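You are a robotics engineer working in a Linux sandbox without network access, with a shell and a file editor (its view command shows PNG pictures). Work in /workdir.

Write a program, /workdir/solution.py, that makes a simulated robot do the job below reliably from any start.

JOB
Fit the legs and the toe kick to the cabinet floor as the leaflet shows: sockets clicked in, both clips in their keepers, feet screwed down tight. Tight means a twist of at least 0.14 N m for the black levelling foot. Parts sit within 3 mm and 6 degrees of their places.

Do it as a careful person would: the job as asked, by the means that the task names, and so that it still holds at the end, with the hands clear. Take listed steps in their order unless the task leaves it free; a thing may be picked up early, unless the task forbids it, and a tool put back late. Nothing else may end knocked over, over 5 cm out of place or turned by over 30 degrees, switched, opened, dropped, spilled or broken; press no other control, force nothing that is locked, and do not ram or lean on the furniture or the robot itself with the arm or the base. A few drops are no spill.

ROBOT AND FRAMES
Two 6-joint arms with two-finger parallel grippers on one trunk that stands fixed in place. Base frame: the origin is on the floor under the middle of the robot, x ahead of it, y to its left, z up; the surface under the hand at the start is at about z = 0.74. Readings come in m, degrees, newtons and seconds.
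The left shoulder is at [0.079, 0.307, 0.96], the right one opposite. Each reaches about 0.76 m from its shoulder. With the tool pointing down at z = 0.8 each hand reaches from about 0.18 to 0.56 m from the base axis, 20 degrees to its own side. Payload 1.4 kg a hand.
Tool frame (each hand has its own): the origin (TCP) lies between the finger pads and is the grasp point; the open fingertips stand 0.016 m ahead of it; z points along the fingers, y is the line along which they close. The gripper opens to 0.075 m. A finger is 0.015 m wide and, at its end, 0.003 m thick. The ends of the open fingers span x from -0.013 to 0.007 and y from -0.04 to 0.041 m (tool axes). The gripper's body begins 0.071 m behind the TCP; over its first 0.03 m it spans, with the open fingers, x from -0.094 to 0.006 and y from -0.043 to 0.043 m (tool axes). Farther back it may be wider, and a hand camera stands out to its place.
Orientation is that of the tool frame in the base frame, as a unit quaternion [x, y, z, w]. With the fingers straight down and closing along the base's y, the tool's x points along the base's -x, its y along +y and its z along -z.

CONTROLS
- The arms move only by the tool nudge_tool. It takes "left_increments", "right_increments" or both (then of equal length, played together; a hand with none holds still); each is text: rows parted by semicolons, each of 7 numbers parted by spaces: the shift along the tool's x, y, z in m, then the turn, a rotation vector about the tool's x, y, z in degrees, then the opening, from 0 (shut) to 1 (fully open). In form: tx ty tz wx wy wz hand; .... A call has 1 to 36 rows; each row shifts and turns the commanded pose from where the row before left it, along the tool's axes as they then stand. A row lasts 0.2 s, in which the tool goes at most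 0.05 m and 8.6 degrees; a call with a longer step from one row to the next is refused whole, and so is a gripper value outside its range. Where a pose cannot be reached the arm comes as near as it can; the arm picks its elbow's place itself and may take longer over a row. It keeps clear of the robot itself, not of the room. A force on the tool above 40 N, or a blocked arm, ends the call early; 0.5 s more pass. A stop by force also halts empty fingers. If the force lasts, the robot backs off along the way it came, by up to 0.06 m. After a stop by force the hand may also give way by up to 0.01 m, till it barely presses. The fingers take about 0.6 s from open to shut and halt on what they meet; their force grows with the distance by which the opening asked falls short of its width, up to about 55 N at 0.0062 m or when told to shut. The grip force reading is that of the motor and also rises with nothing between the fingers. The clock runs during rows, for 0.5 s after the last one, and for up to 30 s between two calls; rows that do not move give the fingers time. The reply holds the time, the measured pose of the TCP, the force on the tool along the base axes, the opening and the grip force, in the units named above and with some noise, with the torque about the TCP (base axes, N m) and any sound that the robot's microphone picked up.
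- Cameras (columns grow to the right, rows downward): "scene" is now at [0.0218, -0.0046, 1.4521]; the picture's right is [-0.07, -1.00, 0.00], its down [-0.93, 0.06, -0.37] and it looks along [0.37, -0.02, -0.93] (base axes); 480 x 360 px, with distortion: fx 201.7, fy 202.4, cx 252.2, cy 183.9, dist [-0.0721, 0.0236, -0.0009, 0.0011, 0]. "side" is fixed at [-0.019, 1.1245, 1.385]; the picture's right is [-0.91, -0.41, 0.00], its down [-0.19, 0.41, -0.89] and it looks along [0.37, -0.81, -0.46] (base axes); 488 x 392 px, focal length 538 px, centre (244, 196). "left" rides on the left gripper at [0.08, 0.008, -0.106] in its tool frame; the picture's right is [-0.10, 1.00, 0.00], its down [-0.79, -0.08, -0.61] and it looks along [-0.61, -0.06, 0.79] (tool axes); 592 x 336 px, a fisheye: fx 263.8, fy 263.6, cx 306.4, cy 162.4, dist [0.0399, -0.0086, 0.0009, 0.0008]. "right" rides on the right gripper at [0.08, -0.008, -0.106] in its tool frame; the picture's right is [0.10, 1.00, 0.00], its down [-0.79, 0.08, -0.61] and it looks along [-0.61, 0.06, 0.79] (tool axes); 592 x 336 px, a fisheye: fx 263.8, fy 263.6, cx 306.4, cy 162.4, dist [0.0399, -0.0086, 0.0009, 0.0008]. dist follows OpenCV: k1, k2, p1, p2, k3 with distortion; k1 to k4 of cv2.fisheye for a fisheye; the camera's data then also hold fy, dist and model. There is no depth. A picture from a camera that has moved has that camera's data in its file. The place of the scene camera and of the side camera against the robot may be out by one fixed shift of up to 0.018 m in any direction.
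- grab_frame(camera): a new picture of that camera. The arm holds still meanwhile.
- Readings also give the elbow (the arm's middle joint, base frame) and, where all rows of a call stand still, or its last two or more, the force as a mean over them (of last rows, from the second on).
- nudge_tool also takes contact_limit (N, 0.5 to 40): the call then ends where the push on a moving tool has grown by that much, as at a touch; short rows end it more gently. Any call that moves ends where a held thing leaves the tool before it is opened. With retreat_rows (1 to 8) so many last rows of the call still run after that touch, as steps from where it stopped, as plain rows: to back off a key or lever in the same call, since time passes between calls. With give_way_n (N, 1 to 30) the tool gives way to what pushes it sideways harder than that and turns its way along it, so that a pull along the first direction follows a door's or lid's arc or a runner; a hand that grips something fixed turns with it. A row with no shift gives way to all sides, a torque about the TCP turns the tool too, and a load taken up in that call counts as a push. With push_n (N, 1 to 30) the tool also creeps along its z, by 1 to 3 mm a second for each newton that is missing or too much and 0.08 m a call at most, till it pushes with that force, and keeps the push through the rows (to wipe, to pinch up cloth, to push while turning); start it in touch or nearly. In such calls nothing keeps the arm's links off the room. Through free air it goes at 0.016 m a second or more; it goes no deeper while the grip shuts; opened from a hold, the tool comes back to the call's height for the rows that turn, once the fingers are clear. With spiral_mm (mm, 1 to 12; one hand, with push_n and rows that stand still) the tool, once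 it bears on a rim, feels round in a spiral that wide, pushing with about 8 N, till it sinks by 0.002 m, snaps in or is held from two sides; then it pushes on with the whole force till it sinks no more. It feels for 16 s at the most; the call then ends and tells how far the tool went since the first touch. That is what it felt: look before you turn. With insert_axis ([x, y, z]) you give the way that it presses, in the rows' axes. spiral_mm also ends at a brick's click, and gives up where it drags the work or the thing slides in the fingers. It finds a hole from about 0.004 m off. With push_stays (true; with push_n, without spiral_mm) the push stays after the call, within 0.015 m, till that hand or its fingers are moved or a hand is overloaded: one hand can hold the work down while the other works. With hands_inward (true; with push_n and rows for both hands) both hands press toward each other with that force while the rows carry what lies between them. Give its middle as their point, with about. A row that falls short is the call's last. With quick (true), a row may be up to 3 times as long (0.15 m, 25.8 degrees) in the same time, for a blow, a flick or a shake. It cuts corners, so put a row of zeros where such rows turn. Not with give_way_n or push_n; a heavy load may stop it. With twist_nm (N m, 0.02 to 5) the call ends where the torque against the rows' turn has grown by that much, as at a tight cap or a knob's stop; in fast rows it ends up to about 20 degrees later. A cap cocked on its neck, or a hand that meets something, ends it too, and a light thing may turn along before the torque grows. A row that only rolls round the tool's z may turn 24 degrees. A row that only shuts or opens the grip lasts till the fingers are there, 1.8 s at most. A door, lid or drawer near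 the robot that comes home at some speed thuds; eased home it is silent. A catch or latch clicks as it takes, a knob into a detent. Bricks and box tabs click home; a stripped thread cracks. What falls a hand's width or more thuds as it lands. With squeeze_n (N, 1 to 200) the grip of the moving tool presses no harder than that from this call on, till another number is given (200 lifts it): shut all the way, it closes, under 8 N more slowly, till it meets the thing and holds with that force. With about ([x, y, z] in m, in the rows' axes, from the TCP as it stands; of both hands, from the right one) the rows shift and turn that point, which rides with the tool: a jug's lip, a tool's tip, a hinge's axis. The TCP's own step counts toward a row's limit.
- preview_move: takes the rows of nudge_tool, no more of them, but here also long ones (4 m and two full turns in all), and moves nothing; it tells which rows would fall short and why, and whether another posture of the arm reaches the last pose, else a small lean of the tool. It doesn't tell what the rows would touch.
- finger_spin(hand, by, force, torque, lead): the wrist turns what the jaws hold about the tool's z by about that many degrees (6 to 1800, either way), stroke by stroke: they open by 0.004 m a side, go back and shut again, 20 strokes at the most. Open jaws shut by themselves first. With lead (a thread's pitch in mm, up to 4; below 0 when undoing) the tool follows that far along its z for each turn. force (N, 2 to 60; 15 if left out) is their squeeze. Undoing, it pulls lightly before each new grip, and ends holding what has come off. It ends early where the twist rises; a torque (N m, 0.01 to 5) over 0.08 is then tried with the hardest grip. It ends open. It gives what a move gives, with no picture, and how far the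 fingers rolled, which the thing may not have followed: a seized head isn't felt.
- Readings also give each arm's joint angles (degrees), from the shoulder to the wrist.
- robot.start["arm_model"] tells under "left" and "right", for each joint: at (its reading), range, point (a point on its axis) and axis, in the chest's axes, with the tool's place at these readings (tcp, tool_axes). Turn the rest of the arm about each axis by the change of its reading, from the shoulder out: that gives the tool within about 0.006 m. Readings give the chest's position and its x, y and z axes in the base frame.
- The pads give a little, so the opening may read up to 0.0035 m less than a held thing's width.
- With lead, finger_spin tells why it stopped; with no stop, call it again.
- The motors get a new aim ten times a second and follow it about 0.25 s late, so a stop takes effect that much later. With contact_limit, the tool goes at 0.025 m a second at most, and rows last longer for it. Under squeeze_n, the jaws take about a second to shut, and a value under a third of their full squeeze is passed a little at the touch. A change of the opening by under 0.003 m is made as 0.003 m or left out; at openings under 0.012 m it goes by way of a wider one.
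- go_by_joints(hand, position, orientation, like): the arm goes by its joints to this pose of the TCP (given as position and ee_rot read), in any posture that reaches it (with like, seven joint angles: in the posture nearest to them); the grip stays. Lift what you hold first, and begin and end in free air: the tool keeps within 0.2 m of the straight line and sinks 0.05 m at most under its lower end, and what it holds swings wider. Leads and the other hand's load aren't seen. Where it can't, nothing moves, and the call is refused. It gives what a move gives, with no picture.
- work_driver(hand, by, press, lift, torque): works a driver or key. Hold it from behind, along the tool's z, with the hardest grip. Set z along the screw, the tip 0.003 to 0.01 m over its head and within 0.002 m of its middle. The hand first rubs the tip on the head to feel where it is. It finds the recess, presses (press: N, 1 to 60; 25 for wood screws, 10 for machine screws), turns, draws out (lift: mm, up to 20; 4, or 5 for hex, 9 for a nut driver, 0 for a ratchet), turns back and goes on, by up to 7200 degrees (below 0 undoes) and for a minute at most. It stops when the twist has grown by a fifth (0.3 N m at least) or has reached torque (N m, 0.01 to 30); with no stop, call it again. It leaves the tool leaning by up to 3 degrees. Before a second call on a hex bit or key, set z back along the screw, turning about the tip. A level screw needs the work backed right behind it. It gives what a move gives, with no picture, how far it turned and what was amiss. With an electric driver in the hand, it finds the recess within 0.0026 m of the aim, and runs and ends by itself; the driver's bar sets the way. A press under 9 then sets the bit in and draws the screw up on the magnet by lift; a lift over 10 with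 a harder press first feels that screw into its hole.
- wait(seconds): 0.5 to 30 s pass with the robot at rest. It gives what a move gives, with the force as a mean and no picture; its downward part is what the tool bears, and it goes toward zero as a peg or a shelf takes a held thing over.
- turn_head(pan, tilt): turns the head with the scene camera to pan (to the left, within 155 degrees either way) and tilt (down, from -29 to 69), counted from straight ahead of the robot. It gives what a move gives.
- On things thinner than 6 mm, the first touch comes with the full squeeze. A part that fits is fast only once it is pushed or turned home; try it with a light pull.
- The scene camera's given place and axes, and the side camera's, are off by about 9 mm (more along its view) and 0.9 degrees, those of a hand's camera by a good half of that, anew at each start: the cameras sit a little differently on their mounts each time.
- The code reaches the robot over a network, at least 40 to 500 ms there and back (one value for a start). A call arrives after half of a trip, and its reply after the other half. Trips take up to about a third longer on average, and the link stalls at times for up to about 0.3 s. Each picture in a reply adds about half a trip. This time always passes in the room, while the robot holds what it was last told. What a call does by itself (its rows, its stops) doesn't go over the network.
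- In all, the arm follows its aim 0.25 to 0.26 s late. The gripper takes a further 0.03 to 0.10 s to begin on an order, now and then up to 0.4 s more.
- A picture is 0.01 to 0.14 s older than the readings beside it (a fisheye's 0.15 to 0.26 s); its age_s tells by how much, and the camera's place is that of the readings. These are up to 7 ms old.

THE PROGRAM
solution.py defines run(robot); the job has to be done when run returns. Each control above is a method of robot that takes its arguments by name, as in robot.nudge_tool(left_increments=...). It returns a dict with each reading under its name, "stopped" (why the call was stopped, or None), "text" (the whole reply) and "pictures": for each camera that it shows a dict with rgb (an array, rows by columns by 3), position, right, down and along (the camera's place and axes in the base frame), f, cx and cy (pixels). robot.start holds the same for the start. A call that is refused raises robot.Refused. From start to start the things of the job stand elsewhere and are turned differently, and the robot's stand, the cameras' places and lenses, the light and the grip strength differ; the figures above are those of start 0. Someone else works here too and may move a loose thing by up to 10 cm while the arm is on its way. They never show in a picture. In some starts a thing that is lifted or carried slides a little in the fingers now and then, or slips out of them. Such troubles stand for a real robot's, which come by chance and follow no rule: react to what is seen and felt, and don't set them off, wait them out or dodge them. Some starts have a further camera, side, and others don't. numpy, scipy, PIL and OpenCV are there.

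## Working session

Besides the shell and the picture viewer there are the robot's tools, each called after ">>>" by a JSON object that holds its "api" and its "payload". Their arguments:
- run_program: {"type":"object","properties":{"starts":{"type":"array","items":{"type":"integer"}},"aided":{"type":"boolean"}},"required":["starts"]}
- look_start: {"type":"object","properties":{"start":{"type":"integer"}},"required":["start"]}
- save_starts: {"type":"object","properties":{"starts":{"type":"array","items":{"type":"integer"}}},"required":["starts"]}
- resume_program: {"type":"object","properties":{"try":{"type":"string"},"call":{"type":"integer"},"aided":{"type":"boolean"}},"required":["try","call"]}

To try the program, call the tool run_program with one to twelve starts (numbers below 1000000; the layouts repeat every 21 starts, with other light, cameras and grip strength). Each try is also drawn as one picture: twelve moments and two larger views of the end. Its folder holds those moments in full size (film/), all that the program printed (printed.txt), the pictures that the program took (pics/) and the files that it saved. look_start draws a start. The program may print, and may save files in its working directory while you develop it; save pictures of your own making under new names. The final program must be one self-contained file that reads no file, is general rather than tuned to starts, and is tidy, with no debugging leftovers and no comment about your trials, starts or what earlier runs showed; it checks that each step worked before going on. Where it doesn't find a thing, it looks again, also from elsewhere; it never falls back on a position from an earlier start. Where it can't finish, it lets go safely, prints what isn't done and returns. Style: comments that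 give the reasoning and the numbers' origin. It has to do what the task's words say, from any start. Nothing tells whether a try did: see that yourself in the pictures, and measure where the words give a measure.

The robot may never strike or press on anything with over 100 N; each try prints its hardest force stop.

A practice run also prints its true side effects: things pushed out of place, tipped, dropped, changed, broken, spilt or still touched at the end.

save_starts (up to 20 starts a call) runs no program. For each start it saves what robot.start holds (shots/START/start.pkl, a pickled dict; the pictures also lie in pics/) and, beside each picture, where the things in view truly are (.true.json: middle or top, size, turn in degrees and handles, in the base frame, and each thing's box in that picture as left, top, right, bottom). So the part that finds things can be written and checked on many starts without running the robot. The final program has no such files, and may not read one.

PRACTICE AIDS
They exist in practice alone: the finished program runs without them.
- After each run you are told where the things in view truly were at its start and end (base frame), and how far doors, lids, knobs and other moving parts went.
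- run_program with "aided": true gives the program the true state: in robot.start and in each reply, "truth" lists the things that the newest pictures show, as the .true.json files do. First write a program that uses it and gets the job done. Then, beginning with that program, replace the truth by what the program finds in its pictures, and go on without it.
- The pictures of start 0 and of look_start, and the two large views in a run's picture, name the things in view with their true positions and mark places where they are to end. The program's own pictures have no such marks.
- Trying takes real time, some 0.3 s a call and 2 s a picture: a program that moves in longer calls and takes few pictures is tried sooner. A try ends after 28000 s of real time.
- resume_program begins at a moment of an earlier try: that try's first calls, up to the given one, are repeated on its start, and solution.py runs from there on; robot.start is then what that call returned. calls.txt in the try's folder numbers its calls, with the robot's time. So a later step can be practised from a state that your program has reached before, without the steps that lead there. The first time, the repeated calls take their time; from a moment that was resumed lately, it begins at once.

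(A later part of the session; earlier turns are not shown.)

```bash
cd /workdir && cat src/p3_vision.py src/p4_kinds.py
```

```text
# ---------------------------------------------------------------------------------- pictures
# A tone is log brightness, log red/green and log blue/green. Counted from the tone of the
# green mat it hardly changes with light or camera. Middle and width of each class, measured:

TONES = np.array([[0, 0, 0], [0.45, 0.29, -0.18], [-0.85, 0.115, 0.135], [0, 0.11, 0.14],
                  [-0.4, -0.33, 0.52], [-0.5, 0.24, 0.11], [0.9, 0.13, 0.12], [-0.5, 0.115, 0.135]])
TONE_WIDTHS = np.array([[0.5, 0.05, 0.05], [0.5, 0.06, 0.08], [0.4, 0.05, 0.05], [0.35, 0.05, 0.05],
                        [0.7, 0.14, 0.13], [0.45, 0.05, 0.05], [0.3, 0.05, 0.06]])
# Colour differences are small but steady, so they weigh more in an edge than brightness.
TONE_WEIGHT = np.array([1, 2.5, 2], np.float32)
# Blur and rounded edges make every part look smaller by so many pixels all round.
ROUNDED = 0.35


def lookup(image, uv):
    """The image's values at an array of points."""
    flat = uv.reshape(-1, 2).astype(np.float32)
    rows = np.vstack([flat, np.zeros((-len(flat) % 512, 2), np.float32)]).reshape(-1, 512, 2)
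    values = cv2.remap(image, rows, None, cv2.INTER_LINEAR, borderMode=cv2.BORDER_REPLICATE)
    return values.reshape((-1,) + image.shape[2:])[:len(flat)].reshape(uv.shape[:-1] + image.shape[2:])


def disc(radius):
    return cv2.getStructuringElement(cv2.MORPH_ELLIPSE, (2 * radius + 1,) * 2)


def camera_pose(picture):
    u, _, vt = np.linalg.svd(np.c_[picture["right"], picture["down"], picture["along"]])
    pose = shift(picture["position"])
    pose[:3, :3] = u @ vt
    return pose


class View:
    """A picture with its lens. Given is the camera's pose as told, pose as calibrated."""

    def __init__(self, picture, mat=None):
        self.rgb = picture["rgb"].astype(np.float32)
        self.size = np.array(self.rgb.shape[1::-1])
        self.focal = np.array([picture["f"], picture.get("fy", picture["f"])])
        self.centre = np.array([picture["cx"], picture["cy"]])
        self.fisheye = picture.get("model") == "fisheye"
        self.dist = np.array(picture.get("dist", np.zeros(5)), float)
        self.pose = self.given = camera_pose(picture)

        logs = np.log(cv2.GaussianBlur(self.rgb, (0, 0), 0.6) + 8)
        tone = np.stack([logs.mean(-1), logs[..., 0] - logs[..., 1], logs[..., 2] - logs[..., 1]], -1)
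        self.tone = tone * TONE_WEIGHT
        tone[..., 1:] = cv2.GaussianBlur(tone[..., 1:], (0, 0), 0.7)
        red, blue = tone[::3, ::3, 1], tone[::3, ::3, 2]
        green = (red + blue < -0.14) & (np.abs(red - blue) < 0.22)
        # Close to the panel too little of the mat shows; then the camera's last value serves.
        self.mat = np.median(tone[::3, ::3][green], 0) if mat is None or green.mean() > 0.06 else mat
        tone -= self.mat
        odds = np.stack([-((tone - t.astype(np.float32)) ** 2) @ (0.5 / w ** 2).astype(np.float32)
                         for t, w in zip(TONES, TONE_WIDTHS)])
        odds = np.exp(np.maximum(odds - odds.max(0), -30))
        self.classes = odds / odds.sum(0)
        self.cache = {}

    def likeness(self, shape):
        return np.tensordot(shape.looks, self.classes, 1)

    def layers(self, shape, blur):
        """Tone, and likeness to the shape's colour as a fourth layer."""
        key = (shape.looks.tobytes(), blur)
        if key not in self.cache:
            self.cache[key] = (cv2.GaussianBlur(self.layers(shape, 0), (0, 0), blur) if blur
                               else np.dstack([self.tone, self.likeness(shape)]))
        return self.cache[key]

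    def pixels(self, points):
        """Where points of the camera's frame show."""
        k, xy = self.dist, points[..., :2]
        if self.fisheye:
            r = norm(xy) + 1e-12
            a = np.arctan2(r, points[..., 2])
            flat = xy * (a * np.polyval([*k[3::-1], 1], np.minimum(a * a, 2)) / r)[..., None]
        else:
            xy = xy / np.maximum(points[..., 2:], 0.05)
            r2 = np.minimum((xy ** 2).sum(-1, keepdims=True), 2.5)
            flat = xy * (np.polyval([k[4], k[1], k[0], 1], r2) + 2 * xy @ k[[3, 2], None]) \
                + r2 * k[[3, 2]]
        return flat * self.focal + self.centre

    def rays(self, uv):
        """Unit rays through pixels, in the camera's frame."""
        wanted = (uv - self.centre) / self.focal
        flat = wanted
        for _ in range(6):
            r = norm(flat)[..., None] + 1e-12
            ray = np.concatenate([flat * np.sin(r) / r, np.cos(r)] if self.fisheye
                                 else [flat, np.ones_like(r)], -1)
            flat = flat + wanted - (self.pixels(ray) - self.centre) / self.focal
        return unit(ray)

    def show(self, points):
        """Where points of the base frame show."""
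        return self.pixels(carry(inverse(self.pose), points))

    def on_level(self, uv, z):
        """Where the rays through pixels meet a level plane."""
        rays = self.rays(uv) @ self.pose[:3, :3].T
        return self.pose[:3, 3] + rays * (z - self.pose[2, 3]) / np.minimum(rays[..., 2:], -0.02)

    def inside(self, uv, margin=4):
        within = np.all((uv > margin) & (uv < self.size - 1 - margin), -1)
        # The fisheye's picture circle ends about 290 px from its centre.
        return within & (norm(uv - self.centre) < 289 - margin) if self.fisheye else within

    def silhouette(self, shape, X, corner=(0, 0), size=None):
        """Mask of a shape at X (camera frame), in the whole picture or a window of it."""
        mask = np.zeros(tuple(self.size if size is None else size)[::-1], np.uint8)
        for solid in shape.solids:
            points = carry(X, solid.points)
            uv = self.pixels(points[points[:, 2] > 0]) - corner
            if len(uv) > 2:
                cv2.fillConvexPoly(mask, cv2.convexHull(np.round(uv * 8).astype(np.int32)), 1, shift=3)
        return mask

    def cover(self, bodies, margin):
        """Mask of what the bodies cover, with a margin of some pixels."""
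        if "rays" not in self.cache:
            self.cache["rays"] = self.rays(np.dstack(np.meshgrid(*(np.arange(0.5, n, 2) for n in self.size))))
        rays = self.cache["rays"]
        mask = np.uint8(cast(bodies, rays.reshape(-1, 3))[2] >= 0).reshape(rays.shape[:2])
        return cv2.dilate(np.kron(mask, np.ones((2, 2), np.uint8)), disc(margin)) > 0


class Outline:
    """Points on the edges that a shape at X (camera frame) shows among other bodies."""

    def __init__(self, view, shape, X, others, clear):
        R, eye = X[:3, :3], inverse(X)[:3, 3]
        step = max(2 * norm(carry(X, shape.middle)) / view.focal[0], shape.radius / 70)
        runs = [run for solid in shape.solids for run in solid.edges(eye, step)]
        local, tangent = (np.vstack(part) for part in zip(*runs))
        points = carry(X, local)
        uv = view.pixels(points)
        m = view.inside(uv) & (points[:, 2] > 0.02)
        local, tangent, points, uv = local[m], tangent[m], points[m], uv[m]
        along = (view.pixels(points + 1e-4 * tangent @ R.T) - uv) / 1e-4
        weight = np.minimum(norm(along) * step / 2, 2)
        along = unit(along)
        across = along[:, ::-1] * [1, -1]

        # A ray just to either side tells whether the edge is seen, and what meets there.
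        rays = view.rays(np.vstack([uv + across / 4, uv - across / 4]))
        depth, stuff, who, normal = (a.reshape((2, len(uv)) + a.shape[1:])
                                     for a in cast([(shape, X), *others], rays))
        distance = norm(points)
        pixel = distance / view.focal[0]
        same = stuff[0] == stuff[1]
        seen = (depth.min(0) > distance - 4 * pixel) \
            & ((who == 0) & (np.abs(depth - distance) < 6 * pixel)).any(0) \
            & ~(same & ((normal[0] * normal[1]).sum(-1) > 0.9) & (np.ptp(depth, axis=0) < 0.004))
        # What stands in front is not known exactly, so keep some pixels clear of it.
        k = np.flatnonzero(seen)
        around = np.vstack([uv[k] + clear * v[k] for v in (across, -across, along, -along)])
        seen[k] = cast(others, view.rays(around))[0].reshape(4, -1).min(0) > distance[k] - 0.004

        # Against the unknown background the shape's own colour has to end; between two known
        # stuffs the tone has to step their way; at a crease any step will do, but counts less.
        contrast = (TONES[stuff[0]] - TONES[stuff[1]]) * TONE_WEIGHT
        self.inward = ((who[1] < 0).astype(float) - (who[0] < 0))[seen]
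        self.own = ((who[0] == 0).astype(float) - (who[1] == 0))[seen]
        self.signed = (norm(contrast) > 0.55)[seen] & (self.inward == 0)
        self.contrast = unit(contrast)[seen]
        self.weight = weight[seen] * np.where(self.signed | (self.inward != 0), 1, 0.4)
        self.uv, self.across, self.local = uv[seen], across[seen], local[seen]
        # How each point moves in the picture with a twist of the shape.
        slide = np.stack([view.pixels(points[seen] + 1e-5 * axis) - self.uv for axis in R.T], -1) / 1e-5
        self.motion = np.concatenate([slide, np.cross(self.local[:, None], slide)], -1)
        self.normal_motion = np.einsum("ni,nik->nk", self.across, self.motion)

    def evidence(self, steps, some=slice(None)):
        """How well steps of the four layers, across the edge, suit the points."""
        size = norm(steps[..., :3])
        signed = 1.5 * (steps[..., :3] * self.contrast[some]).sum(-1) - 0.5 * size
        inward = self.inward[some]
        return np.where(inward != 0, size * np.clip(3 * steps[..., 3] * inward, 0, 1),
                        np.where(self.signed[some], np.maximum(signed, 0), size))

    def snap(self, view, shape, reach):
        """Offset to the best edge within reach of each point, and its strength from 0 to 1."""
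        at = np.arange(-reach - 1, reach + 1.01, 0.25)
        uv = self.uv + at[:, None, None] * self.across
        along = self.across[:, ::-1] * [1, -1]

        def steps(image):
            profile = sum(lookup(image, uv + k * along) for k in (-1, 0, 1)) / 3
            return profile[8:] - profile[:-8]

        at, e = at[4:-4, None], self.evidence(steps(view.layers(shape, 0)))
        peak = np.zeros(e.shape, bool)
        peak[1:-1] = (e[1:-1] >= e[:-2]) & (e[1:-1] > e[2:])
        value = peak * e / (e + 0.15) * np.exp(-0.5 * (at / reach) ** 2)
        best = value.argmax(0), np.arange(len(self.uv))
        # The logarithm pulls an edge to its dark side, so the place comes from plain values.
        plain = steps(view.rgb)
        plain = (plain * unit(plain[best])).sum(-1) * (np.abs(at - at[best[0], 0]) < 1.01)
        top = np.maximum(plain - 0.7 * plain.max(0), 0) + 1e-9
        offset = (top * at).sum(0) / top.sum(0) - ROUNDED * self.own
        return offset, (value[best] > 0) * e[best] ** 2 / (e[best] ** 2 + 0.012)


class Fit:
    """The pose X (camera frame) near a guess at which a shape's outline suits the picture.

    Quality is the share of the outline that lies on edges, support that share's length in
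    points, info the inverse covariance that the picture alone gives.
    """

    def __init__(self, view, shape, guess, cov, others=(), clear=2, seed=0):
        self.view, self.shape, self.guess, self.cov = view, shape, guess, cov
        self.others, self.clear = others, clear
        values, vectors = np.linalg.eigh(cov)
        # The search runs in z, which is counted in standard deviations of the guess.
        self.scale = vectors * np.sqrt(np.maximum(values, 0))
        self.quality = self.support = self.score = 0
        self.info = np.zeros((6, 6))
        if self.move(np.zeros(6)) and self.search(np.random.default_rng(seed)):
            self.refine()

    def move(self, z):
        self.z, self.X = z, self.guess @ twist(self.scale @ z)
        self.outline = Outline(self.view, self.shape, self.X, self.others, self.clear)
        return len(self.outline.uv) >= 10

    def search(self, rng):
        """Random search, coarse to fine, on ever less blurred pictures."""
        o = self.outline
        moves = o.normal_motion @ self.scale
        values, axes = np.linalg.eigh(moves.T @ (moves * o.weight[:, None]) / o.weight.sum())
        pixels = np.sqrt(np.maximum(values, 1e-9))
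        reach, count = 1.3 * pixels[-1], 800
        while reach > 1:
            o = self.outline
            blur = float(np.clip(np.round(reach / 2) / 2, 1, 4))
            image = self.view.layers(self.shape, blur)
            some = slice(None, None, 1 + len(o.uv) // 150)
            motion, side = (o.motion[some] @ self.scale).reshape(-1, 6).T, blur * o.across[some]

            def value(dz):
                uv = o.uv[some] + (dz @ motion).reshape(len(dz), -1, 2)
                e = o.evidence(lookup(image, uv + side) - lookup(image, uv - side), some)
                return (e / (e + 0.25)) @ o.weight[some] / o.weight[some].sum() \
                    - 0.004 * ((self.z + dz) ** 2).sum(1)

            width = np.minimum(1.2, reach / pixels) * (pixels > blur / 2)
            tries = np.vstack([np.zeros(6), rng.normal(size=(count, 6)) * width @ axes.T])
            for narrow in (1, 0.5):
                best = tries[np.argsort(-value(tries))[:6]]
                near = rng.normal(size=(180, 6)) * np.minimum(width, narrow * blur / pixels) @ axes.T
                tries = np.vstack([best, np.repeat(best, 30, 0) + near])
            if not self.move(self.z + tries[value(tries).argmax()]):
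                return False
            reach, count = reach / 3, 250
        return True

    def refine(self):
        """Robust least squares on the distances to the nearest edges."""
        for reach in (2.5, 1.75, 1.75):
            o = self.outline
            offset, strength = o.snap(self.view, self.shape, reach)
            moves, dz = o.normal_motion @ self.scale, np.zeros(6)
            for width in (1.5, 1, 0.7, 0.7):
                w = 1.5 * o.weight * strength / (1 + ((offset - moves @ dz) / width) ** 2) ** 2
                dz = np.linalg.solve(moves.T @ (moves * w[:, None]) + np.eye(6),
                                     moves.T @ (w * offset) - self.z)
            if reach < 2 and np.abs(moves @ dz).max() < 0.4:
                self.z = self.z + dz
                self.X = self.guess @ twist(self.scale @ self.z)
                break
            if not self.move(self.z + dz):
                return
        self.support = o.weight @ (strength * np.exp(-0.5 * ((offset - moves @ dz) / 0.8) ** 2))
        self.quality = self.support / o.weight.sum()
        self.score = self.quality - 0.003 * self.z @ self.z
        self.info = o.normal_motion.T @ (o.normal_motion * w[:, None])

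    def colours(self):
        """Of the pixels that the shape should cover: the share that has its colours, the share
        that nothing hides, and how much of their shading its faces explain."""
        view, shape = self.view, self.shape
        uv = np.argwhere(view.silhouette(shape, self.X))[:, ::-1]
        uv = uv[view.inside(uv)]
        uv = uv[::1 + len(uv) // 900]
        rays = view.rays(uv.astype(float))
        depth, stuff, who, normal = cast([(shape, self.X)], rays)
        seen = (who == 0) & (depth < cast(self.others, rays)[0] + 0.002)
        if seen.sum() < 8:
            return 0, 0, 0
        classes, tone = (layer[uv[seen, 1], uv[seen, 0]] for layer in (view.classes.transpose(1, 2, 0), view.tone))
        # Only where the shape has several stuffs does it matter which lies where.
        right = np.where(stuff[seen] == WOOD, classes[:, WOOD] + 0.4 * classes[:, BROWN],
                         classes @ shape.looks - shape.looks[WOOD] * classes[:, WOOD])
        # Pixels on the outline are mixed with the background and say nothing of the shading.
        pure = (right > 0.9) & (cv2.erode(view.silhouette(shape, self.X), disc(2))[uv[seen, 1], uv[seen, 0]] > 0)
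        faces, light = np.c_[normal[seen][pure], np.ones(pure.sum())], tone[pure, 0]
        shading = 1 - (light - faces @ np.linalg.lstsq(faces, light, rcond=None)[0]).var() / (light.var() + 1e-4) \
            if pure.sum() > 30 else 0
        return right.mean(), seen.sum() / (who == 0).sum(), shading

    def scanned(self, changes):
        """This fit, or a better one after one of some changes to its pose: those that move too
        little of the outline for the search to notice. It has to gain some edge points."""
        def gain(change):
            outline = Outline(self.view, self.shape, self.X @ change, self.others, self.clear)
            if len(outline.uv) < 10:
                return -np.inf
            offset, strength = outline.snap(self.view, self.shape, 1.75)
            return outline.weight @ (strength * np.exp(-0.5 * (offset / 0.8) ** 2) - 0.4)

        if not len(changes):
            return self
        best = max(changes, key=gain)
        if gain(best) < gain(LEVEL) + 1:
            return self
        fit = Fit(self.view, self.shape, self.X @ best, self.cov / 4, self.others, self.clear)
        fit.cov = self.cov
        return fit if fit.quality > self.quality - 0.03 else self

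    def narrowed(self):
        """What is left of the guess's covariance; neighbouring points share their errors."""
        return np.linalg.solve(self.cov @ self.info / 3 + np.eye(6), self.cov)


def best_fit(view, shape, guess, cov, others=(), clear=2, enough=0.62):
    """A fit that is repeated with other random draws unless it is plainly good."""
    fits = []
    while len(fits) < 3 and not (fits and max(f.score for f in fits) > enough):
        fits.append(Fit(view, shape, guess, cov, others, clear, seed=len(fits)))
    return max(fits, key=lambda f: f.score)


# ------------------------------------------------------------------------------------ grasps

# The middle of the pads' last 16 mm, in the tool frame: this point goes on the part.
PAD = mm(-2, 0, 8)
FULL_OPENING = 0.075


def grid(x, y, z, step):
    """Points that fill a box (mm)."""
    axes = [np.linspace(a, b, int(np.ceil(abs(b - a) / step)) + 1) for a, b in (x, y, z)]
    return mm(*itertools.product(*axes))


def finger_points():
    """Points on a finger's outside, closer together toward the tip."""
    sections = np.array(FINGER_SECTIONS)[::-1]
    rings = []
    for z in (16.5, 12.5, 7, 0, -9, -20, -32, -45, -57, -66):
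        back, front, thick = (np.interp(z, sections[:, 0], sections[:, k]) for k in (1, 2, 3))
        rings.append(grid((back, front), (0, thick), (z, z), 7 if z > -10 else 22))
    return np.vstack(rings)


FINGER_POINTS = finger_points()
CAMERA_PLACE = mm(80, 0, -106)
# Housing, wrist motors, and the camera (a 24 mm cube, on either side) with its stalk.
BODY_POINTS = np.vstack([grid((-94, 12), (-46, 46), (-101, -68), 36),
                         grid((-80, -8), (-36, 36), (-195, -125), 36),
                         grid((-120, -120), (-30, 30), (-195, -140), 60),
                         grid((30, 60), (0, 0), (-110, -110), 15),
                         carry(shift(CAMERA_PLACE) @ rot(1, -37.5),
                               grid((-12, 12), (-20, 20), (-24, 0), 24))])


def hand_points(opening):
    one = FINGER_POINTS + [0, opening / 2, 0]
    return np.vstack([one, one * [1, -1, 1], BODY_POINTS])


class Kind:
    """A kind of part: how it can lie and how it can be held.

    Order: how many turns about its z leave it the same (24 stands for round).
    Stroke: how far it goes down from its first touch to its seat (mm).
    Rests: (turn from upright, period of its heading, how unusual it is).
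    Pinches: (heading of the closing line, point between the pads in mm, width in mm, cost);
    those that cost more than 1 are too weak for fitting and serve to bring a part nearer.
    Subtle: changes of its pose that only a small piece of its outline shows.
    """

    def __init__(self, name, shape, count, order, stroke, rests, pinches, subtle=()):
        self.name, self.shape, self.count, self.stroke = name, shape, count, stroke / 1000
        self.subtle = subtle
        self.alike = rot(2, np.arange(order) * 360 / order)
        self.rests = [(shift(-carry(R, shape.points)[:, 2].min() * UP) @ R, period, unusual)
                      for R, period, unusual in rests]
        self.points = np.vstack([run[0] for solid in shape.solids
                                 for run in solid.edges(UP, max(0.008, shape.radius / 12))])
        hulls = [ConvexHull(solid.points).equations for solid in shape.solids]
        grasps, widths, costs = [], [], []
        for (heading, point, width, cost), flip in itertools.product(pinches, (0, 180)):
            if (heading + flip) % 360 >= 360 / order:
                continue
            # Every way round the closing line on which the hand itself is clear of the part.
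            ring = hand_pose(mm(*point), heading + flip - 90, np.arange(-180, 180, 7.5)) @ shift(-PAD)
            cloud = carry(ring, hand_points(width / 1000 + 0.004))
            inside = [(cloud @ h[:, :3].T + h[:, 3]).max(-1).min(-1) < 0.0007 for h in hulls]
            for grasp in ring[~np.any(inside, 0)]:
                grasps.append(grasp)
                widths.append(width / 1000)
                costs.append(cost)
        self.grasps, self.widths, self.costs = np.array(grasps), np.array(widths), np.array(costs)
        # Seen from less than some 30 degrees off its axis, a part hides its lower end and its lean.
        eyes = unit(carry(self.grasps, [CAMERA_PLACE])[:, 0])
        self.blindness = np.maximum(32 - np.degrees(np.arccos(eyes[:, 2])), 0) / 5 * (stroke > 0)

    def held_as(self, X, width):
        """This kind with only the one grasp in which a hand has it."""
        kind = copy.copy(self)
        kind.grasps, kind.widths, kind.costs = inverse(X)[None], np.array([width]), np.zeros(1)
        return kind

    def poses(self, step):
        """Its resting poses on a level at the origin, each with how unusual it is."""
        return [(rot(2, heading) @ R, unusual) for R, period, unusual in self.rests
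                for heading in np.arange(0, period, step)]


# A socket balances on its pegs or leans on them and the plate's edge, by 31 degrees.
SOCKETS = Kind("socket", SOCKET, 4, 2, 11,
               [(LEVEL, 180, 0), (rot(0, 31), 360, 0.02), (rot(0, 92), 360, 0.08), (rot(0, 180), 180, 0.08)],
               [(0, (0, 0, 18), 42.4, 0), (90, (0, 0, 17), 42.4, 0.3)]
               + [(0, (0, y, 18), 42.4, 3) for y in (-14, 14)]
               + [(90, (x, 0, 18), 42.4, 3) for x in (-14, 14)])
LEGS = Kind("leg", LEG, 4, 4, 16,
            [(LEVEL, 90, 0), (rot(0, 180), 90, 0.08)]
            + [(rot(0, 90) @ rot(2, roll), 360, 0.08) for roll in (0, 30, 60)],
            [(heading, (0, 0, 56), 32, 0) for heading in range(0, 90, 15)],
            subtle=rot(2, np.arange(-42, 46, 6)))
# A foot stands on its stud, or leans on stud and rim by 45 degrees.
FEET = Kind("foot", FOOT, 4, 24, 14.6,
            [(LEVEL, 1, 0), (rot(0, 45), 360, 0.05), (rot(0, 90), 360, 0.08), (rot(0, 180), 1, 0.1)],
            [(0, (0, 0, 24.5), 47.6, 0)])
CLIPS = Kind("clip", CLIP, 2, 1, 62,
             [(LEVEL, 360, 0), (rot(0, 180), 360, 0.08)]
             + [(rot(1, 90 * side) @ rot(2, 15 * side), 360, 0.08) for side in (1, -1)],
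             [(heading, (0, 0, 12.5), 42.6, abs(heading) / 60) for heading in range(-45, 46, 15)]
             + [(0, (0, -36, 13), 20, 2)])
BOARDS = Kind("toe kick", BOARD, 1, 1, 0,
              [(LEVEL, 360, 0)],
              [(90, (x, 0, z), 16, abs(x) / 40 + (z - 60) / 60) for x in (-24, -12, 0, 12, 24) for z in (60, 72)]
              + [(0, (x, 17.5, 25), 28, 4) for x in (-130, 130)],
              subtle=shift(grid((-60, 60), (0, 0), (0, 0), 2.5)))
SMALL_KINDS = (SOCKETS, LEGS, FEET, CLIPS)
LEAFLET_ORDER = (SOCKETS, LEGS, BOARDS, CLIPS, FEET)


class Thing:
    """A part. X is its pose in its holder: the base (None), a hand or the panel."""

    def __init__(self, kind, X, cov, seen_from):
        self.kind, self.X, self.cov, self.holder = kind, X, cov, None
        self.seen_from, self.seen_in, self.doubts, self.done = seen_from, None, 0, False

    @property
    def pose(self):
        return self.X if self.holder is None else self.holder.pose @ self.X

    @property
    def middle(self):
        return carry(self.pose, self.kind.shape.middle)

    @property
    def heading(self):
        return np.degrees(np.arctan2(self.pose[1, 0], self.pose[0, 0]))

    @property
    def tip(self):
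        """Its lower end, in its holder's frame."""
        return carry(self.X, self.kind.shape.points[:, 2].min() * UP)

    def put(self, pose):
        self.X = pose if self.holder is None else inverse(self.holder.pose) @ pose

    def hand_to(self, holder):
        pose, self.holder = self.pose, holder
        self.put(pose)
```

```bash
cd /workdir && cat src/p5_world.py
```

```text
# ------------------------------------------------------------------------------- calibration

class Calibration:
    """A Kalman filter over all that is off: for each arm its base, its joints' fixed errors,
    their errors that come and go with the posture, and the camera's mount; the head camera's
    mount; and the panel's pose. It also stands for the panel as the holder of fitted parts."""

    SIZE = 60
    FIXED = {"left": slice(0, 6), "right": slice(24, 30)}
    PASSING = {"left": slice(6, 12), "right": slice(30, 36)}
    BASE = {"left": slice(12, 18), "right": slice(36, 42)}
    MOUNT = {"left": slice(18, 24), "right": slice(42, 48), "scene": slice(48, 54)}
    PLACE = slice(54, 60)
    # Degrees. The task gives 2 to 6 at the fingertips; nearly all of it sits in the wrist.
    FIXED_SPREAD = np.array([0.5, 0.6, 0.6, 3, 3, 3])
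    PASSING_SPREAD = np.array([0.07, 0.1, 0.1, 0.18, 0.18, 0.18])

    def __init__(self):
        self.x, self.P, self.panel = np.zeros(self.SIZE), np.zeros((self.SIZE,) * 2), None
        self.last_joints = {}
        for name in SIDES:
            self.restart(self.FIXED[name], np.diag(self.FIXED_SPREAD ** 2))
            self.restart(self.PASSING[name], np.diag(self.PASSING_SPREAD ** 2))
            self.restart(self.BASE[name], spread((12, 4, 4), (0.4, 0.5, 0.2)))
            self.restart(self.MOUNT[name], spread((3, 3, 6), 0.4))
        self.restart(self.MOUNT["scene"], spread((9, 9, 14), 0.9))

    def restart(self, part, cov):
        self.x[part] = self.P[part] = self.P[:, part] = 0
        self.P[part, part] = cov

    def set_panel(self, X):
        self.panel = X
        self.restart(self.PLACE, spread((20, 20, 1), (0.1, 0.1, 3)))

    def loosen_panel(self, millimetres, degrees):
        self.P[self.PLACE, self.PLACE] += spread((millimetres, millimetres, 0), (0, 0, degrees))

    @property
    def pose(self):
        return self.panel @ twist(self.x[self.PLACE])

    def offsets(self, name, x=None):
        x = self.x if x is None else x
        return x[self.FIXED[name]] + x[self.PASSING[name]]

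    def base(self, name, x=None):
        at = shoulder(SIDES[name])
        return shift(at) @ twist((self.x if x is None else x)[self.BASE[name]]) @ shift(-at)

    def correction(self, name, q, x=None):
        """What turns a pose as read into the true one."""
        read, true = tool_at(SIDES[name], [q, q + self.offsets(name, x)])
        return self.base(name, x) @ true @ inverse(read)

    def mounted(self, view, x=None):
        return view.given @ twist((self.x if x is None else x)[self.MOUNT[view.name]])

    def camera(self, view, x=None):
        if view.name not in SIDES:
            return self.mounted(view, x)
        return self.correction(view.name, view.joints, x) @ self.mounted(view, x)

    def panel_in(self, view, x):
        return inverse(self.camera(view, x)) @ self.panel @ twist(x[self.PLACE])

    def base_in(self, view, x):
        return inverse(self.camera(view, x))

    def tool_in(self, view, x=None):
        return inverse(self.mounted(view, x)) @ view.tool

    def moved(self, name, q):
        """The passing errors are forgotten over some 30 degrees of travel."""
        keep = np.exp(-0.02 - norm(q - self.last_joints.get(name, q)) / 30)
        part = self.PASSING[name]
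        self.last_joints[name] = q
        self.x[part] *= keep
        self.P[part] *= keep
        self.P[:, part] *= keep
        self.P[part, part] += (1 - keep ** 2) * np.diag(self.PASSING_SPREAD ** 2)

    def linear(self, predict, view, x):
        X, H = predict(view, x), np.zeros((6, self.SIZE))
        parts = [table[view.name] for table in (self.FIXED, self.PASSING, self.BASE, self.MOUNT)
                 if view.name in table]
        for k in np.r_[(*parts, self.PLACE)]:
            D = inverse(X) @ predict(view, x + 1e-6 * np.eye(self.SIZE)[k])
            H[:, k] = D[[0, 1, 2, 2, 0, 1], [3, 3, 3, 1, 2, 0]] / 1e-6
        return X, H

    def expect(self, predict, view):
        """The pose in the camera that predict gives, and its covariance."""
        X, H = self.linear(predict, view, self.x)
        return X, H @ self.P @ H.T

    def learn(self, predict, view, fit):
        # Neighbouring edge points share their errors, hence half the information and a floor.
        noise = np.linalg.inv(fit.info / 2 + np.eye(6)) + spread_in(spread(0.15, 0.04), fit.X)
        X, cov = self.expect(predict, view)
        miss = untwist(inverse(X) @ fit.X)
        if view.name in SIDES and miss @ np.linalg.solve(cov + noise, miss) > 20:
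            # A surprise: under load or at full stretch the joints give way by up to a degree.
            part = self.PASSING[view.name]
            self.P[part, part] += np.diag((5 * self.PASSING_SPREAD) ** 2)
        x = self.x
        for _ in range(3):
            X, H = self.linear(predict, view, x)
            gain = self.P @ H.T @ np.linalg.inv(H @ self.P @ H.T + noise)
            before, x = x, self.x + gain @ (untwist(inverse(X) @ fit.X) + H @ (x - self.x))
            if np.abs(H @ (x - before)).max() < 0.005:
                break
        rest = np.eye(self.SIZE) - gain @ H
        self.x, self.P = x, rest @ self.P @ rest.T + gain @ noise @ gain.T
        view.pose = self.camera(view)


# ------------------------------------------------------------------------------- height maps
# Seen from above, in cells of 2 mm; rows run along x.

CELL, MAP_CORNER, MAP_SHAPE = 0.002, np.array([-0.1, -0.85]), (575, 850)
MAP_XY = MAP_CORNER + CELL * np.stack(np.indices(MAP_SHAPE), -1)
# The slab that carries the arms; it can overhang the table.
PLATFORM = Shape([box((-74, 166), (-430, 430), (797, 857), BLACK)], DARK)
ARM_BASES = Shape([Tube(1000 * shoulder(side)[:2], 58, (857, 1040), BLACK) for side in SIDES.values()], DARK)


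def cells(points):
    k = ((points[..., :2] - MAP_CORNER) / CELL + 0.5).astype(np.int32)
    return np.clip(k[..., 0], 0, MAP_SHAPE[0] - 1), np.clip(k[..., 1], 0, MAP_SHAPE[1] - 1)


def largest(mask):
    _, labels, stats, _ = cv2.connectedComponentsWithStats(mask.astype(np.uint8))
    return labels == 1 + stats[1:, cv2.CC_STAT_AREA].argmax() if len(stats) > 1 else labels > 0


def filled(mask):
    """The convex hull of a mask."""
    out = np.zeros(mask.shape, np.uint8)
    if mask.any():
        cv2.fillConvexPoly(out, cv2.convexHull(cv2.findNonZero(mask.astype(np.uint8))), 1)
    return out > 0


def stamp(heights, shape, X):
    """Raise a height map to the tops of a shape's solids."""
    for solid in shape.solids:
        points = carry(X, solid.points)
        hull = cv2.convexHull(np.stack(cells(points)[::-1], -1))
        x, y, w, h = cv2.boundingRect(hull)
        patch = cv2.fillConvexPoly(np.zeros((h, w), np.float32), hull - np.int32([x, y]),
                                   float(points[:, 2].max()))
        np.maximum(heights[y:y + h, x:x + w], patch, out=heights[y:y + h, x:x + w])


class Obstacles:
    """A height map, widened by each of some clearances."""

    CLEARANCES = (0.002, 0.004, 0.008, 0.014, 0.022)

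    def __init__(self, heights):
        self.maps = []
        for step in np.diff((0,) + self.CLEARANCES):
            heights = cv2.dilate(heights, disc(round(step / CELL)))
            self.maps.append(heights)

    def level(self, points, margin):
        """How many of the clearances each cloud keeps while it stays a margin above the map."""
        rows, columns = cells(points)
        flat, z = rows * MAP_SHAPE[1] + columns, points[..., 2] - margin
        level, alive = np.zeros(len(points), int), np.arange(len(points))
        for heights in self.maps:
            alive = alive[(z[alive] > heights.ravel()[flat[alive]]).all(-1)]
            level[alive] += 1
        return level


# ------------------------------------------------------------------------------------- scene

class Scene:
    """What is known of the table, and the ways to learn it from pictures."""

    def __init__(self, robot):
        self.robot, self.calibration = robot, Calibration()
        self.arms, self.things, self.mats = {}, [], {}
        self.mat = self.fixed = None
        self.numbers = itertools.count()
        self.snapped, self.last_loss = False, np.array([0.2, 0, TABLE])

    @property
    def panel(self):
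        return self.calibration.pose

    def loose(self, kind=None):
        return [t for t in self.things if t.holder is None and kind in (None, t.kind)]

    def missing(self):
        return [k for k in LEAFLET_ORDER if sum(t.kind is k for t in self.things) < k.count]

    def heights(self, without=()):
        heights = self.fixed.copy()
        stamp(heights, PANEL, self.panel)
        for thing in self.things:
            if thing not in without and thing.holder in (None, self.calibration):
                stamp(heights, thing.kind.shape, thing.pose)
        return heights

    def support(self, point):
        """Height of the level on which a thing at this point would rest."""
        x, y, _ = np.abs(carry(inverse(self.panel), point))
        return self.panel[2, 3] if x < 0.19 and y < 0.12 else TABLE

    def picture(self, name):
        arm = self.arms.get(name)
        if arm:
            # A picture is up to 0.26 s old, and a stretched arm is slow to come to rest.
            arm.call("wait", seconds=0.5 if arm.joints[2] > 45 else 2)
        view = View(self.robot.grab_frame(camera=name)["pictures"][name], self.mats.get(name))
        view.name, view.number, self.mats[name] = name, next(self.numbers), view.mat
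        if arm:
            view.joints, view.tool, view.width = arm.joints, arm.read_pose, arm.width
            view.given = arm.read_pose @ arm.mount
            self.calibration.moved(name, arm.joints)
        view.pose = self.calibration.camera(view)
        return view

    def standing(self, without=()):
        """All that is known, with its pose."""
        posed = [(PLATFORM, LEVEL)] + [(t.kind.shape, t.pose) for t in self.things if t not in without]
        if self.calibration.panel is not None and PANEL not in without:
            posed.append((PANEL, self.panel))
        return posed

    def bodies(self, view, without=()):
        """All that is known to stand in a picture, posed in its camera's frame."""
        posed = [(shape, inverse(view.pose) @ X) for shape, X in self.standing(without)]
        if view.name in SIDES:
            tool = self.calibration.tool_in(view)
            posed.append((HOUSING, tool))
            posed += [(FINGERS[s], tool @ shift([0, s * view.width / 2, 0])) for s in FINGERS]
        return [(shape, X) for shape, X in posed if carry(X, shape.middle)[2] > -shape.radius]

    # -- calibrating

    def see_fingers(self, view):
        """The fingers' place in the picture tells how the camera sits on its mount."""
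        X, cov = self.calibration.expect(self.calibration.tool_in, view)
        fit = best_fit(view, finger_pair(view.width), X, cov + spread(0.3, 0.1), [(HOUSING, X)], 10)
        if fit.quality > 0.45:
            self.calibration.learn(self.calibration.tool_in, view, fit)

    def see_platform(self, view):
        """The robot's own platform tells how the head camera sits."""
        X, cov = self.calibration.expect(self.calibration.base_in, view)
        fit = max((Fit(view, PLATFORM, X, 1.5 * cov, seed=seed) for seed in range(8)), key=lambda f: f.score)
        if fit.quality > 0.5:
            # The arms hide its ends, so the fit says little of its place along the front edge.
            fit.info = np.linalg.inv(np.linalg.inv(fit.info + np.eye(6)) + spread((0, 25, 0), 0))
            self.calibration.learn(self.calibration.base_in, view, fit)

    def fit_panel(self, view, slack=(0.3, 0.05)):
        X, cov = self.calibration.expect(self.calibration.panel_in, view)
        cov = 1.5 * cov + spread((slack[0], slack[0], 0.3), (0.05, 0.05, slack[1])) + spread_in(spread(2, 0.3), X)
        return best_fit(view, PANEL, X, cov, self.bodies(view, [PANEL]), 5, enough=0.55)

    def see_panel(self, view):
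        """Calibrate on the panel, allowing for a shove if it is not where it was.
        None if too little of it can show in this picture."""
        for slack in ((0.3, 0.05), (4, 1.5)):
            fit = self.fit_panel(view, slack)
            if fit.outline.weight.sum() < 40:
                return None
            if fit.quality > 0.45 and fit.score > 0.4:
                if slack[0] > 1:
                    self.calibration.loosen_panel(*slack)
                self.calibration.learn(self.calibration.panel_in, view, fit)
                return True
        return False

    # -- the whole table, from the head

    def from_above(self, view, layer, z):
        """A layer of the picture as a map of the level z."""
        uv = view.show(np.dstack([MAP_XY, np.full(MAP_SHAPE, z)])).astype(np.float32)
        return cv2.remap(layer.astype(np.float32), uv, None, cv2.INTER_LINEAR)

    def map_mat(self, view):
        """The mat, and the leaflet: the large white area that reaches into it from behind."""
        green = np.uint8(self.from_above(view, view.classes[MAT], TABLE) > 0.5)
        green = cv2.morphologyEx(green, cv2.MORPH_OPEN, disc(6))
        mat = filled(green & largest(cv2.dilate(green, disc(30))))
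        # It may go on for some 6 cm where the platform hides it.
        hidden = self.from_above(view, view.cover([(PLATFORM, inverse(view.pose))], 3), TABLE) > 0.5
        mat |= hidden & np.roll(mat, -30, 0)
        white = (self.from_above(view, view.classes[WHITE], TABLE) > 0.5) & mat & (MAP_XY[..., 0] > 0.4)
        self.leaflet = np.uint8(filled(largest(cv2.morphologyEx(np.uint8(white), cv2.MORPH_CLOSE, disc(3)))))
        self.mat = cv2.erode(np.uint8(mat), disc(5)) > cv2.dilate(self.leaflet, disc(3))

    def find_panel(self, view):
        """The best match of a wooden rectangle, then the way round that suits its holes."""
        wood = self.from_above(view, view.classes[WOOD], TABLE + PANEL_THICKNESS) * self.mat
        wood, matches = wood[::2, ::2].astype(np.float32), []
        for heading in range(0, 180, 3):
            x, y, _ = np.abs(carry(rot(2, -heading), grid((-240, 240), (-240, 240), (0, 0), 4))).T
            outside = np.maximum(x - 0.19, y - 0.12).reshape(121, 121)
            match = cv2.filter2D(wood, -1, np.float32(np.where(outside < 0, 1, -1.0 * (outside < 0.016))))
            matches.append((match.max(), heading, np.unravel_index(match.argmax(), match.shape)))
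        _, heading, cell = max(matches)
        X = shift([*MAP_XY[::2, ::2][cell], TABLE + PANEL_THICKNESS]) @ rot(2, heading)
        holes = mm(*((x + peg, y, 0) for x, y in SOCKET_PLACES for peg in (-24, 24)))
        cov, others = spread((4, 4, 8), (0.7, 0.7, 1.5)), self.bodies(view, [PANEL, *self.things])
        fit = best_fit(view, PANEL, inverse(view.pose) @ X, cov, others)
        if self.calibration.panel is None:
            half = min(rot(2, [0, 180]),
                       key=lambda R: lookup(view.tone, view.pixels(carry(fit.X @ R, holes)))[:, 0].sum())
        else:
            half = min(rot(2, [0, 180]), key=lambda R: gap(X @ R, self.panel)[1])
        fit = best_fit(view, PANEL, fit.X @ half, cov, others)
        if fit.quality < 0.35:
            raise Trouble("the panel is not to be seen")
        self.calibration.set_panel(X @ half)
        self.calibration.learn(self.calibration.panel_in, view, fit)

    def map_fixtures(self, view):
        """Heights of what never moves: the table, the wooden holders, the leaflet and the robot."""
        self.fixed = np.full(MAP_SHAPE, TABLE, np.float32)
        wood = view.classes[WOOD] * ~view.cover(self.bodies(view, self.loose(SOCKETS) + self.loose(FEET)), 3)
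        wood = ((self.from_above(view, wood, TABLE + 0.012) > 0.5) & self.mat).astype(np.uint8)
        wood = cv2.morphologyEx(cv2.morphologyEx(wood, cv2.MORPH_OPEN, disc(3)), cv2.MORPH_CLOSE, disc(13))
        # The sockets' rack is broad and 14 mm high, the feet's channel narrow and 19 mm.
        rack = cv2.dilate(cv2.morphologyEx(wood, cv2.MORPH_OPEN, disc(14)), disc(8))
        self.fixed += wood * np.where(rack, 0.014, 0.019)
        # The leaflet leans back by about 35 degrees and is 0.25 m high.
        behind = np.cumsum(cv2.dilate(self.leaflet, disc(2)), 0) * CELL
        behind = np.where(behind > 0, np.cumsum(behind > 0, 0) * CELL, 0)
        self.fixed += np.where(behind > 0, np.minimum(0.02 + 1.7 * behind, 0.3), 0)
        stamp(self.fixed, PLATFORM, LEVEL)
        stamp(self.fixed, ARM_BASES, LEVEL)

    # -- single things

    def see(self, view, thing, *slacks, least=0.42):
        """Measure a thing near its known pose. True if the picture bears it out. A wider slack
        is tried unless a narrower one has fitted plainly, and has to fit distinctly better."""
        guess, best = inverse(view.pose) @ thing.pose, None
        held = thing.holder in self.arms.values()
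        # The glossy board, and a part in the hand's shade, take on the colours around them.
        colour = 0.3 if thing.kind is BOARDS or held else 0.6
        for slack in slacks:
            fit = best_fit(view, thing.kind.shape, guess, thing.cov + slack, self.bodies(view, [thing]), 3)
            if fit.score > least and fit.support > 15 and fit.colours()[0] > colour:
                best, least = fit, fit.score + 0.05
                if fit.score > 0.68:
                    break
        if best is None:
            return False
        if not (held and thing.kind is BOARDS):
            best = best.scanned(thing.kind.subtle)
        X = best.X.copy()
        if thing.kind in (SOCKETS, LEGS, CLIPS):
            # From near by, their bevelled edges make these seem 1.3 mm farther off than they are.
            X[:3, 3] -= 0.0013 * unit(carry(X, thing.kind.shape.middle))
        thing.put(view.pose @ X)
        thing.cov, thing.seen_from, thing.seen_in = best.narrowed(), norm(X[:3, 3]), view.number
        return True

    def see_standing(self, view, thing):
        """Measure a thing that is known to stand upright on the table or the panel. A view that
        shows little must not undo a better one, so it is first taken not to have moved."""
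        X = thing.pose
        thing.put(shift([*X[:2, 3], self.support(X[:3, 3])]) @ rot(2, thing.heading))
        thing.cov[2:5] = thing.cov[:, 2:5] = 0
        return self.see(view, thing, spread((0.3, 1, 0.5), (0.15, 0.15, 0.3)), spread((6, 6, 0.5), (0.15, 0.15, 3)),
                        least=0.48)

    def unhidden(self, eye, thing, bodies):
        """Which of a thing's points these bodies leave in sight of an eye."""
        points = carry(inverse(eye) @ thing.pose, thing.kind.points)
        return cast([(shape, inverse(eye) @ X) for shape, X in bodies], unit(points))[0] > norm(points) - 0.003

    def in_view(self, view, thing):
        """The share of a thing that nothing known hides and that lies inside the picture."""
        points = carry(inverse(view.pose) @ thing.pose, thing.kind.points)
        bodies = [(shape, view.pose @ X) for shape, X in self.bodies(view, [thing])]
        return (self.unhidden(view.pose, thing, bodies) & view.inside(view.pixels(points)) & (points[:, 2] > 0)).mean()

    def has_left(self, view, thing):
        """Whether a thing's place is in plain view and lacks its colour."""
        mask = view.silhouette(thing.kind.shape, inverse(view.pose) @ thing.pose) > 0
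        return self.in_view(view, thing) > 0.6 and view.likeness(thing.kind.shape)[mask].mean() < 0.45

    def resting_slack(self, thing, millimetres, degrees):
        """Doubt about a resting thing: mostly in its place and heading."""
        return spread_in(spread((millimetres, millimetres, 1.5), (1, 1, degrees)),
                         inverse(upright(thing.pose)))

    def review(self, view, wanted=None, near=0.42):
        """Measure again the loose things in plain view, and a wanted one even if it is partly
        hidden; forget those that are not there, and find those that are missing."""
        doubted = []
        for thing in sorted(self.loose(), key=lambda t: norm(t.middle - view.pose[:3, 3])):
            distance = norm(thing.middle - view.pose[:3, 3])
            shown = self.in_view(view, thing) if distance < near else 0
            if thing.kind is BOARDS:
                if shown > 0.2:
                    self.see_standing(view, thing)
            # Kind and rest are decided anew whenever the camera has come much nearer.
            elif shown > (0.4 if thing is wanted else 0.8) and (
                    distance < 0.7 * thing.seen_from
                    or not self.see(view, thing, self.resting_slack(thing, 2.5, 3), least=0.5)):
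                self.things.remove(thing)
                doubted.append(thing)
        self.find(view, SMALL_KINDS, near)
        # Against the leaflet or the panel a part is hard to find afresh. It is kept if it still
        # fits, and for two more looks if at least its colour is still there.
        for thing in doubted:
            if all(norm(other.middle - thing.middle) > 0.035 for other in self.loose()):
                fits = self.see(view, thing, self.resting_slack(thing, 5, 8), least=0.55)
                thing.doubts = 0 if fits else thing.doubts + 1
                if fits or (thing.doubts < 3 and not self.has_left(view, thing)):
                    self.things.append(thing)
        # A leg, foot or clip that seems nearly upright is so exactly, as nothing could prop it.
        for thing in self.loose():
            if thing.seen_in == view.number and thing.kind in (LEGS, FEET, CLIPS) and tilt(thing.pose) < 9:
                middle = thing.kind.shape.middle
                thing.put(shift(thing.middle) @ rot(2, thing.heading) @ shift(-middle))

    def find(self, view, kinds, near):
        """Explain the blobs of these kinds' colours that no known thing accounts for."""
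        uv = np.dstack(np.meshgrid(*(np.arange(1.5, n, 4) for n in view.size)))
        ground = view.on_level(uv, TABLE + 0.015)
        allowed = self.mat[cells(ground)] & view.inside(uv, 0) & (norm(ground - view.pose[:3, 3]) < near + 0.15)
        allowed = np.kron(allowed, np.ones((4, 4), bool)) \
            & ~view.cover(self.bodies(view, [] if kinds == (BOARDS,) else [PANEL]), 2)
        tried = np.zeros_like(allowed)
        likeness = np.max([view.likeness(k.shape) for k in kinds], 0)
        for _ in range(24):
            mask = cv2.morphologyEx(np.uint8((likeness > 0.5) & allowed & ~tried), cv2.MORPH_OPEN,
                                    disc(3 if view.fisheye else 1))
            blob = largest(mask)
            if not blob.any():
                return
            centre = np.argwhere(blob).mean(0)[::-1]
            reach = norm(view.on_level(centre, TABLE + 0.02) - view.pose[:3, 3])
            # The smallest part, a clip on its side, shows some 900 square mm.
            small = blob.sum() * (reach / view.focal[0]) ** 2 < 4e-4
            thing = None if small or reach > near else self.explain(view, blob, allowed, kinds)
            if thing is None:
                tried |= blob
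                continue
            thing.seen_in = view.number
            self.add(thing)
            allowed &= ~view.cover([(thing.kind.shape, inverse(view.pose) @ thing.pose)], 2)
            if kinds == (BOARDS,):
                return

    def add(self, thing):
        """Two things cannot share a place; and one too many means that another has gone."""
        for old in self.loose():
            if norm(old.middle - thing.middle) < (0.06 if old.seen_from > 0.6 > thing.seen_from
                                                  and old.kind is thing.kind else 0.025):
                self.things.remove(old)
        self.things.append(thing)

    def explain(self, view, blob, allowed, kinds):
        """The kind and resting pose that best explain a blob, or a part of it."""
        x, y, w, h = cv2.boundingRect(np.uint8(blob))
        centre, to_camera = np.argwhere(blob).mean(0)[::-1], inverse(view.pose)
        floor = self.support(view.on_level(centre, TABLE + 0.03))
        others, fits = self.bodies(view), []
        for kind in kinds:
            shape, likeness = kind.shape, view.likeness(kind.shape)
            if (likeness[blob] > 0.7).mean() < 0.15:
                continue
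            pixels = view.focal[0] / norm(view.on_level(centre, floor + 0.04) - view.pose[:3, 3])
            half = int(1.25 * shape.radius * pixels) + 2
            votes = np.pad((2 * likeness - 1) * allowed, half).astype(np.float32)
            window, matches = votes[y:y + h + 2 * half, x:x + w + 2 * half], []
            for R, unusual in kind.poses(3 if kind is BOARDS else 15):
                middle = carry(R, shape.middle)

                def pose_at(uv):
                    return shift(view.on_level(uv, floor + middle[2]) - middle) @ R

                template = view.silhouette(shape, to_camera @ pose_at(centre), centre - half, (2 * half + 1,) * 2)
                match = cv2.matchTemplate(window, np.float32(template), cv2.TM_CCORR)
                _, most, _, at = cv2.minMaxLoc(match)
                matches.append((most / blob.sum() - unusual, unusual, pose_at(np.add(at, (x, y)) * 1.0)))
            chosen = []
            for value, unusual, X in sorted(matches, key=lambda m: -m[0]):
                if len(chosen) < 4 and all(min(gap(X @ S, Y)[1] for S in kind.alike) > 22 for Y in chosen):
                    chosen.append(X)
                    fits.append((value, unusual, kind, X))
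        best = None
        for value, unusual, kind, X in sorted(fits, key=lambda f: -f[0])[:7]:
            turn = 2 if kind is BOARDS else 7
            cov = spread_in(spread((3, 3, 4), (2, 2, turn)), inverse(upright(X) @ shift(kind.shape.middle)))
            fit = Fit(view, kind.shape, to_camera @ X, cov, others, 3)
            share, shown, shading = fit.colours()
            mask = view.silhouette(kind.shape, fit.X) * allowed
            value = ((2 * view.likeness(kind.shape) - 1) * mask).sum() / blob.sum()
            value = 0.7 * value + fit.score + 0.5 * share + 0.3 * shading - unusual
            if fit.score > 0.42 and share > 0.7 and shown > 0.55 and fit.support > 10 + 15 * view.fisheye \
                    and (best is None or value > best[0]):
                best = value, kind, fit
        if best is None:
            return None
        kind, fit = best[1], best[2].scanned(best[1].subtle)
        return Thing(kind, view.pose @ fit.X, fit.narrowed(), norm(fit.X[:3, 3]))
```

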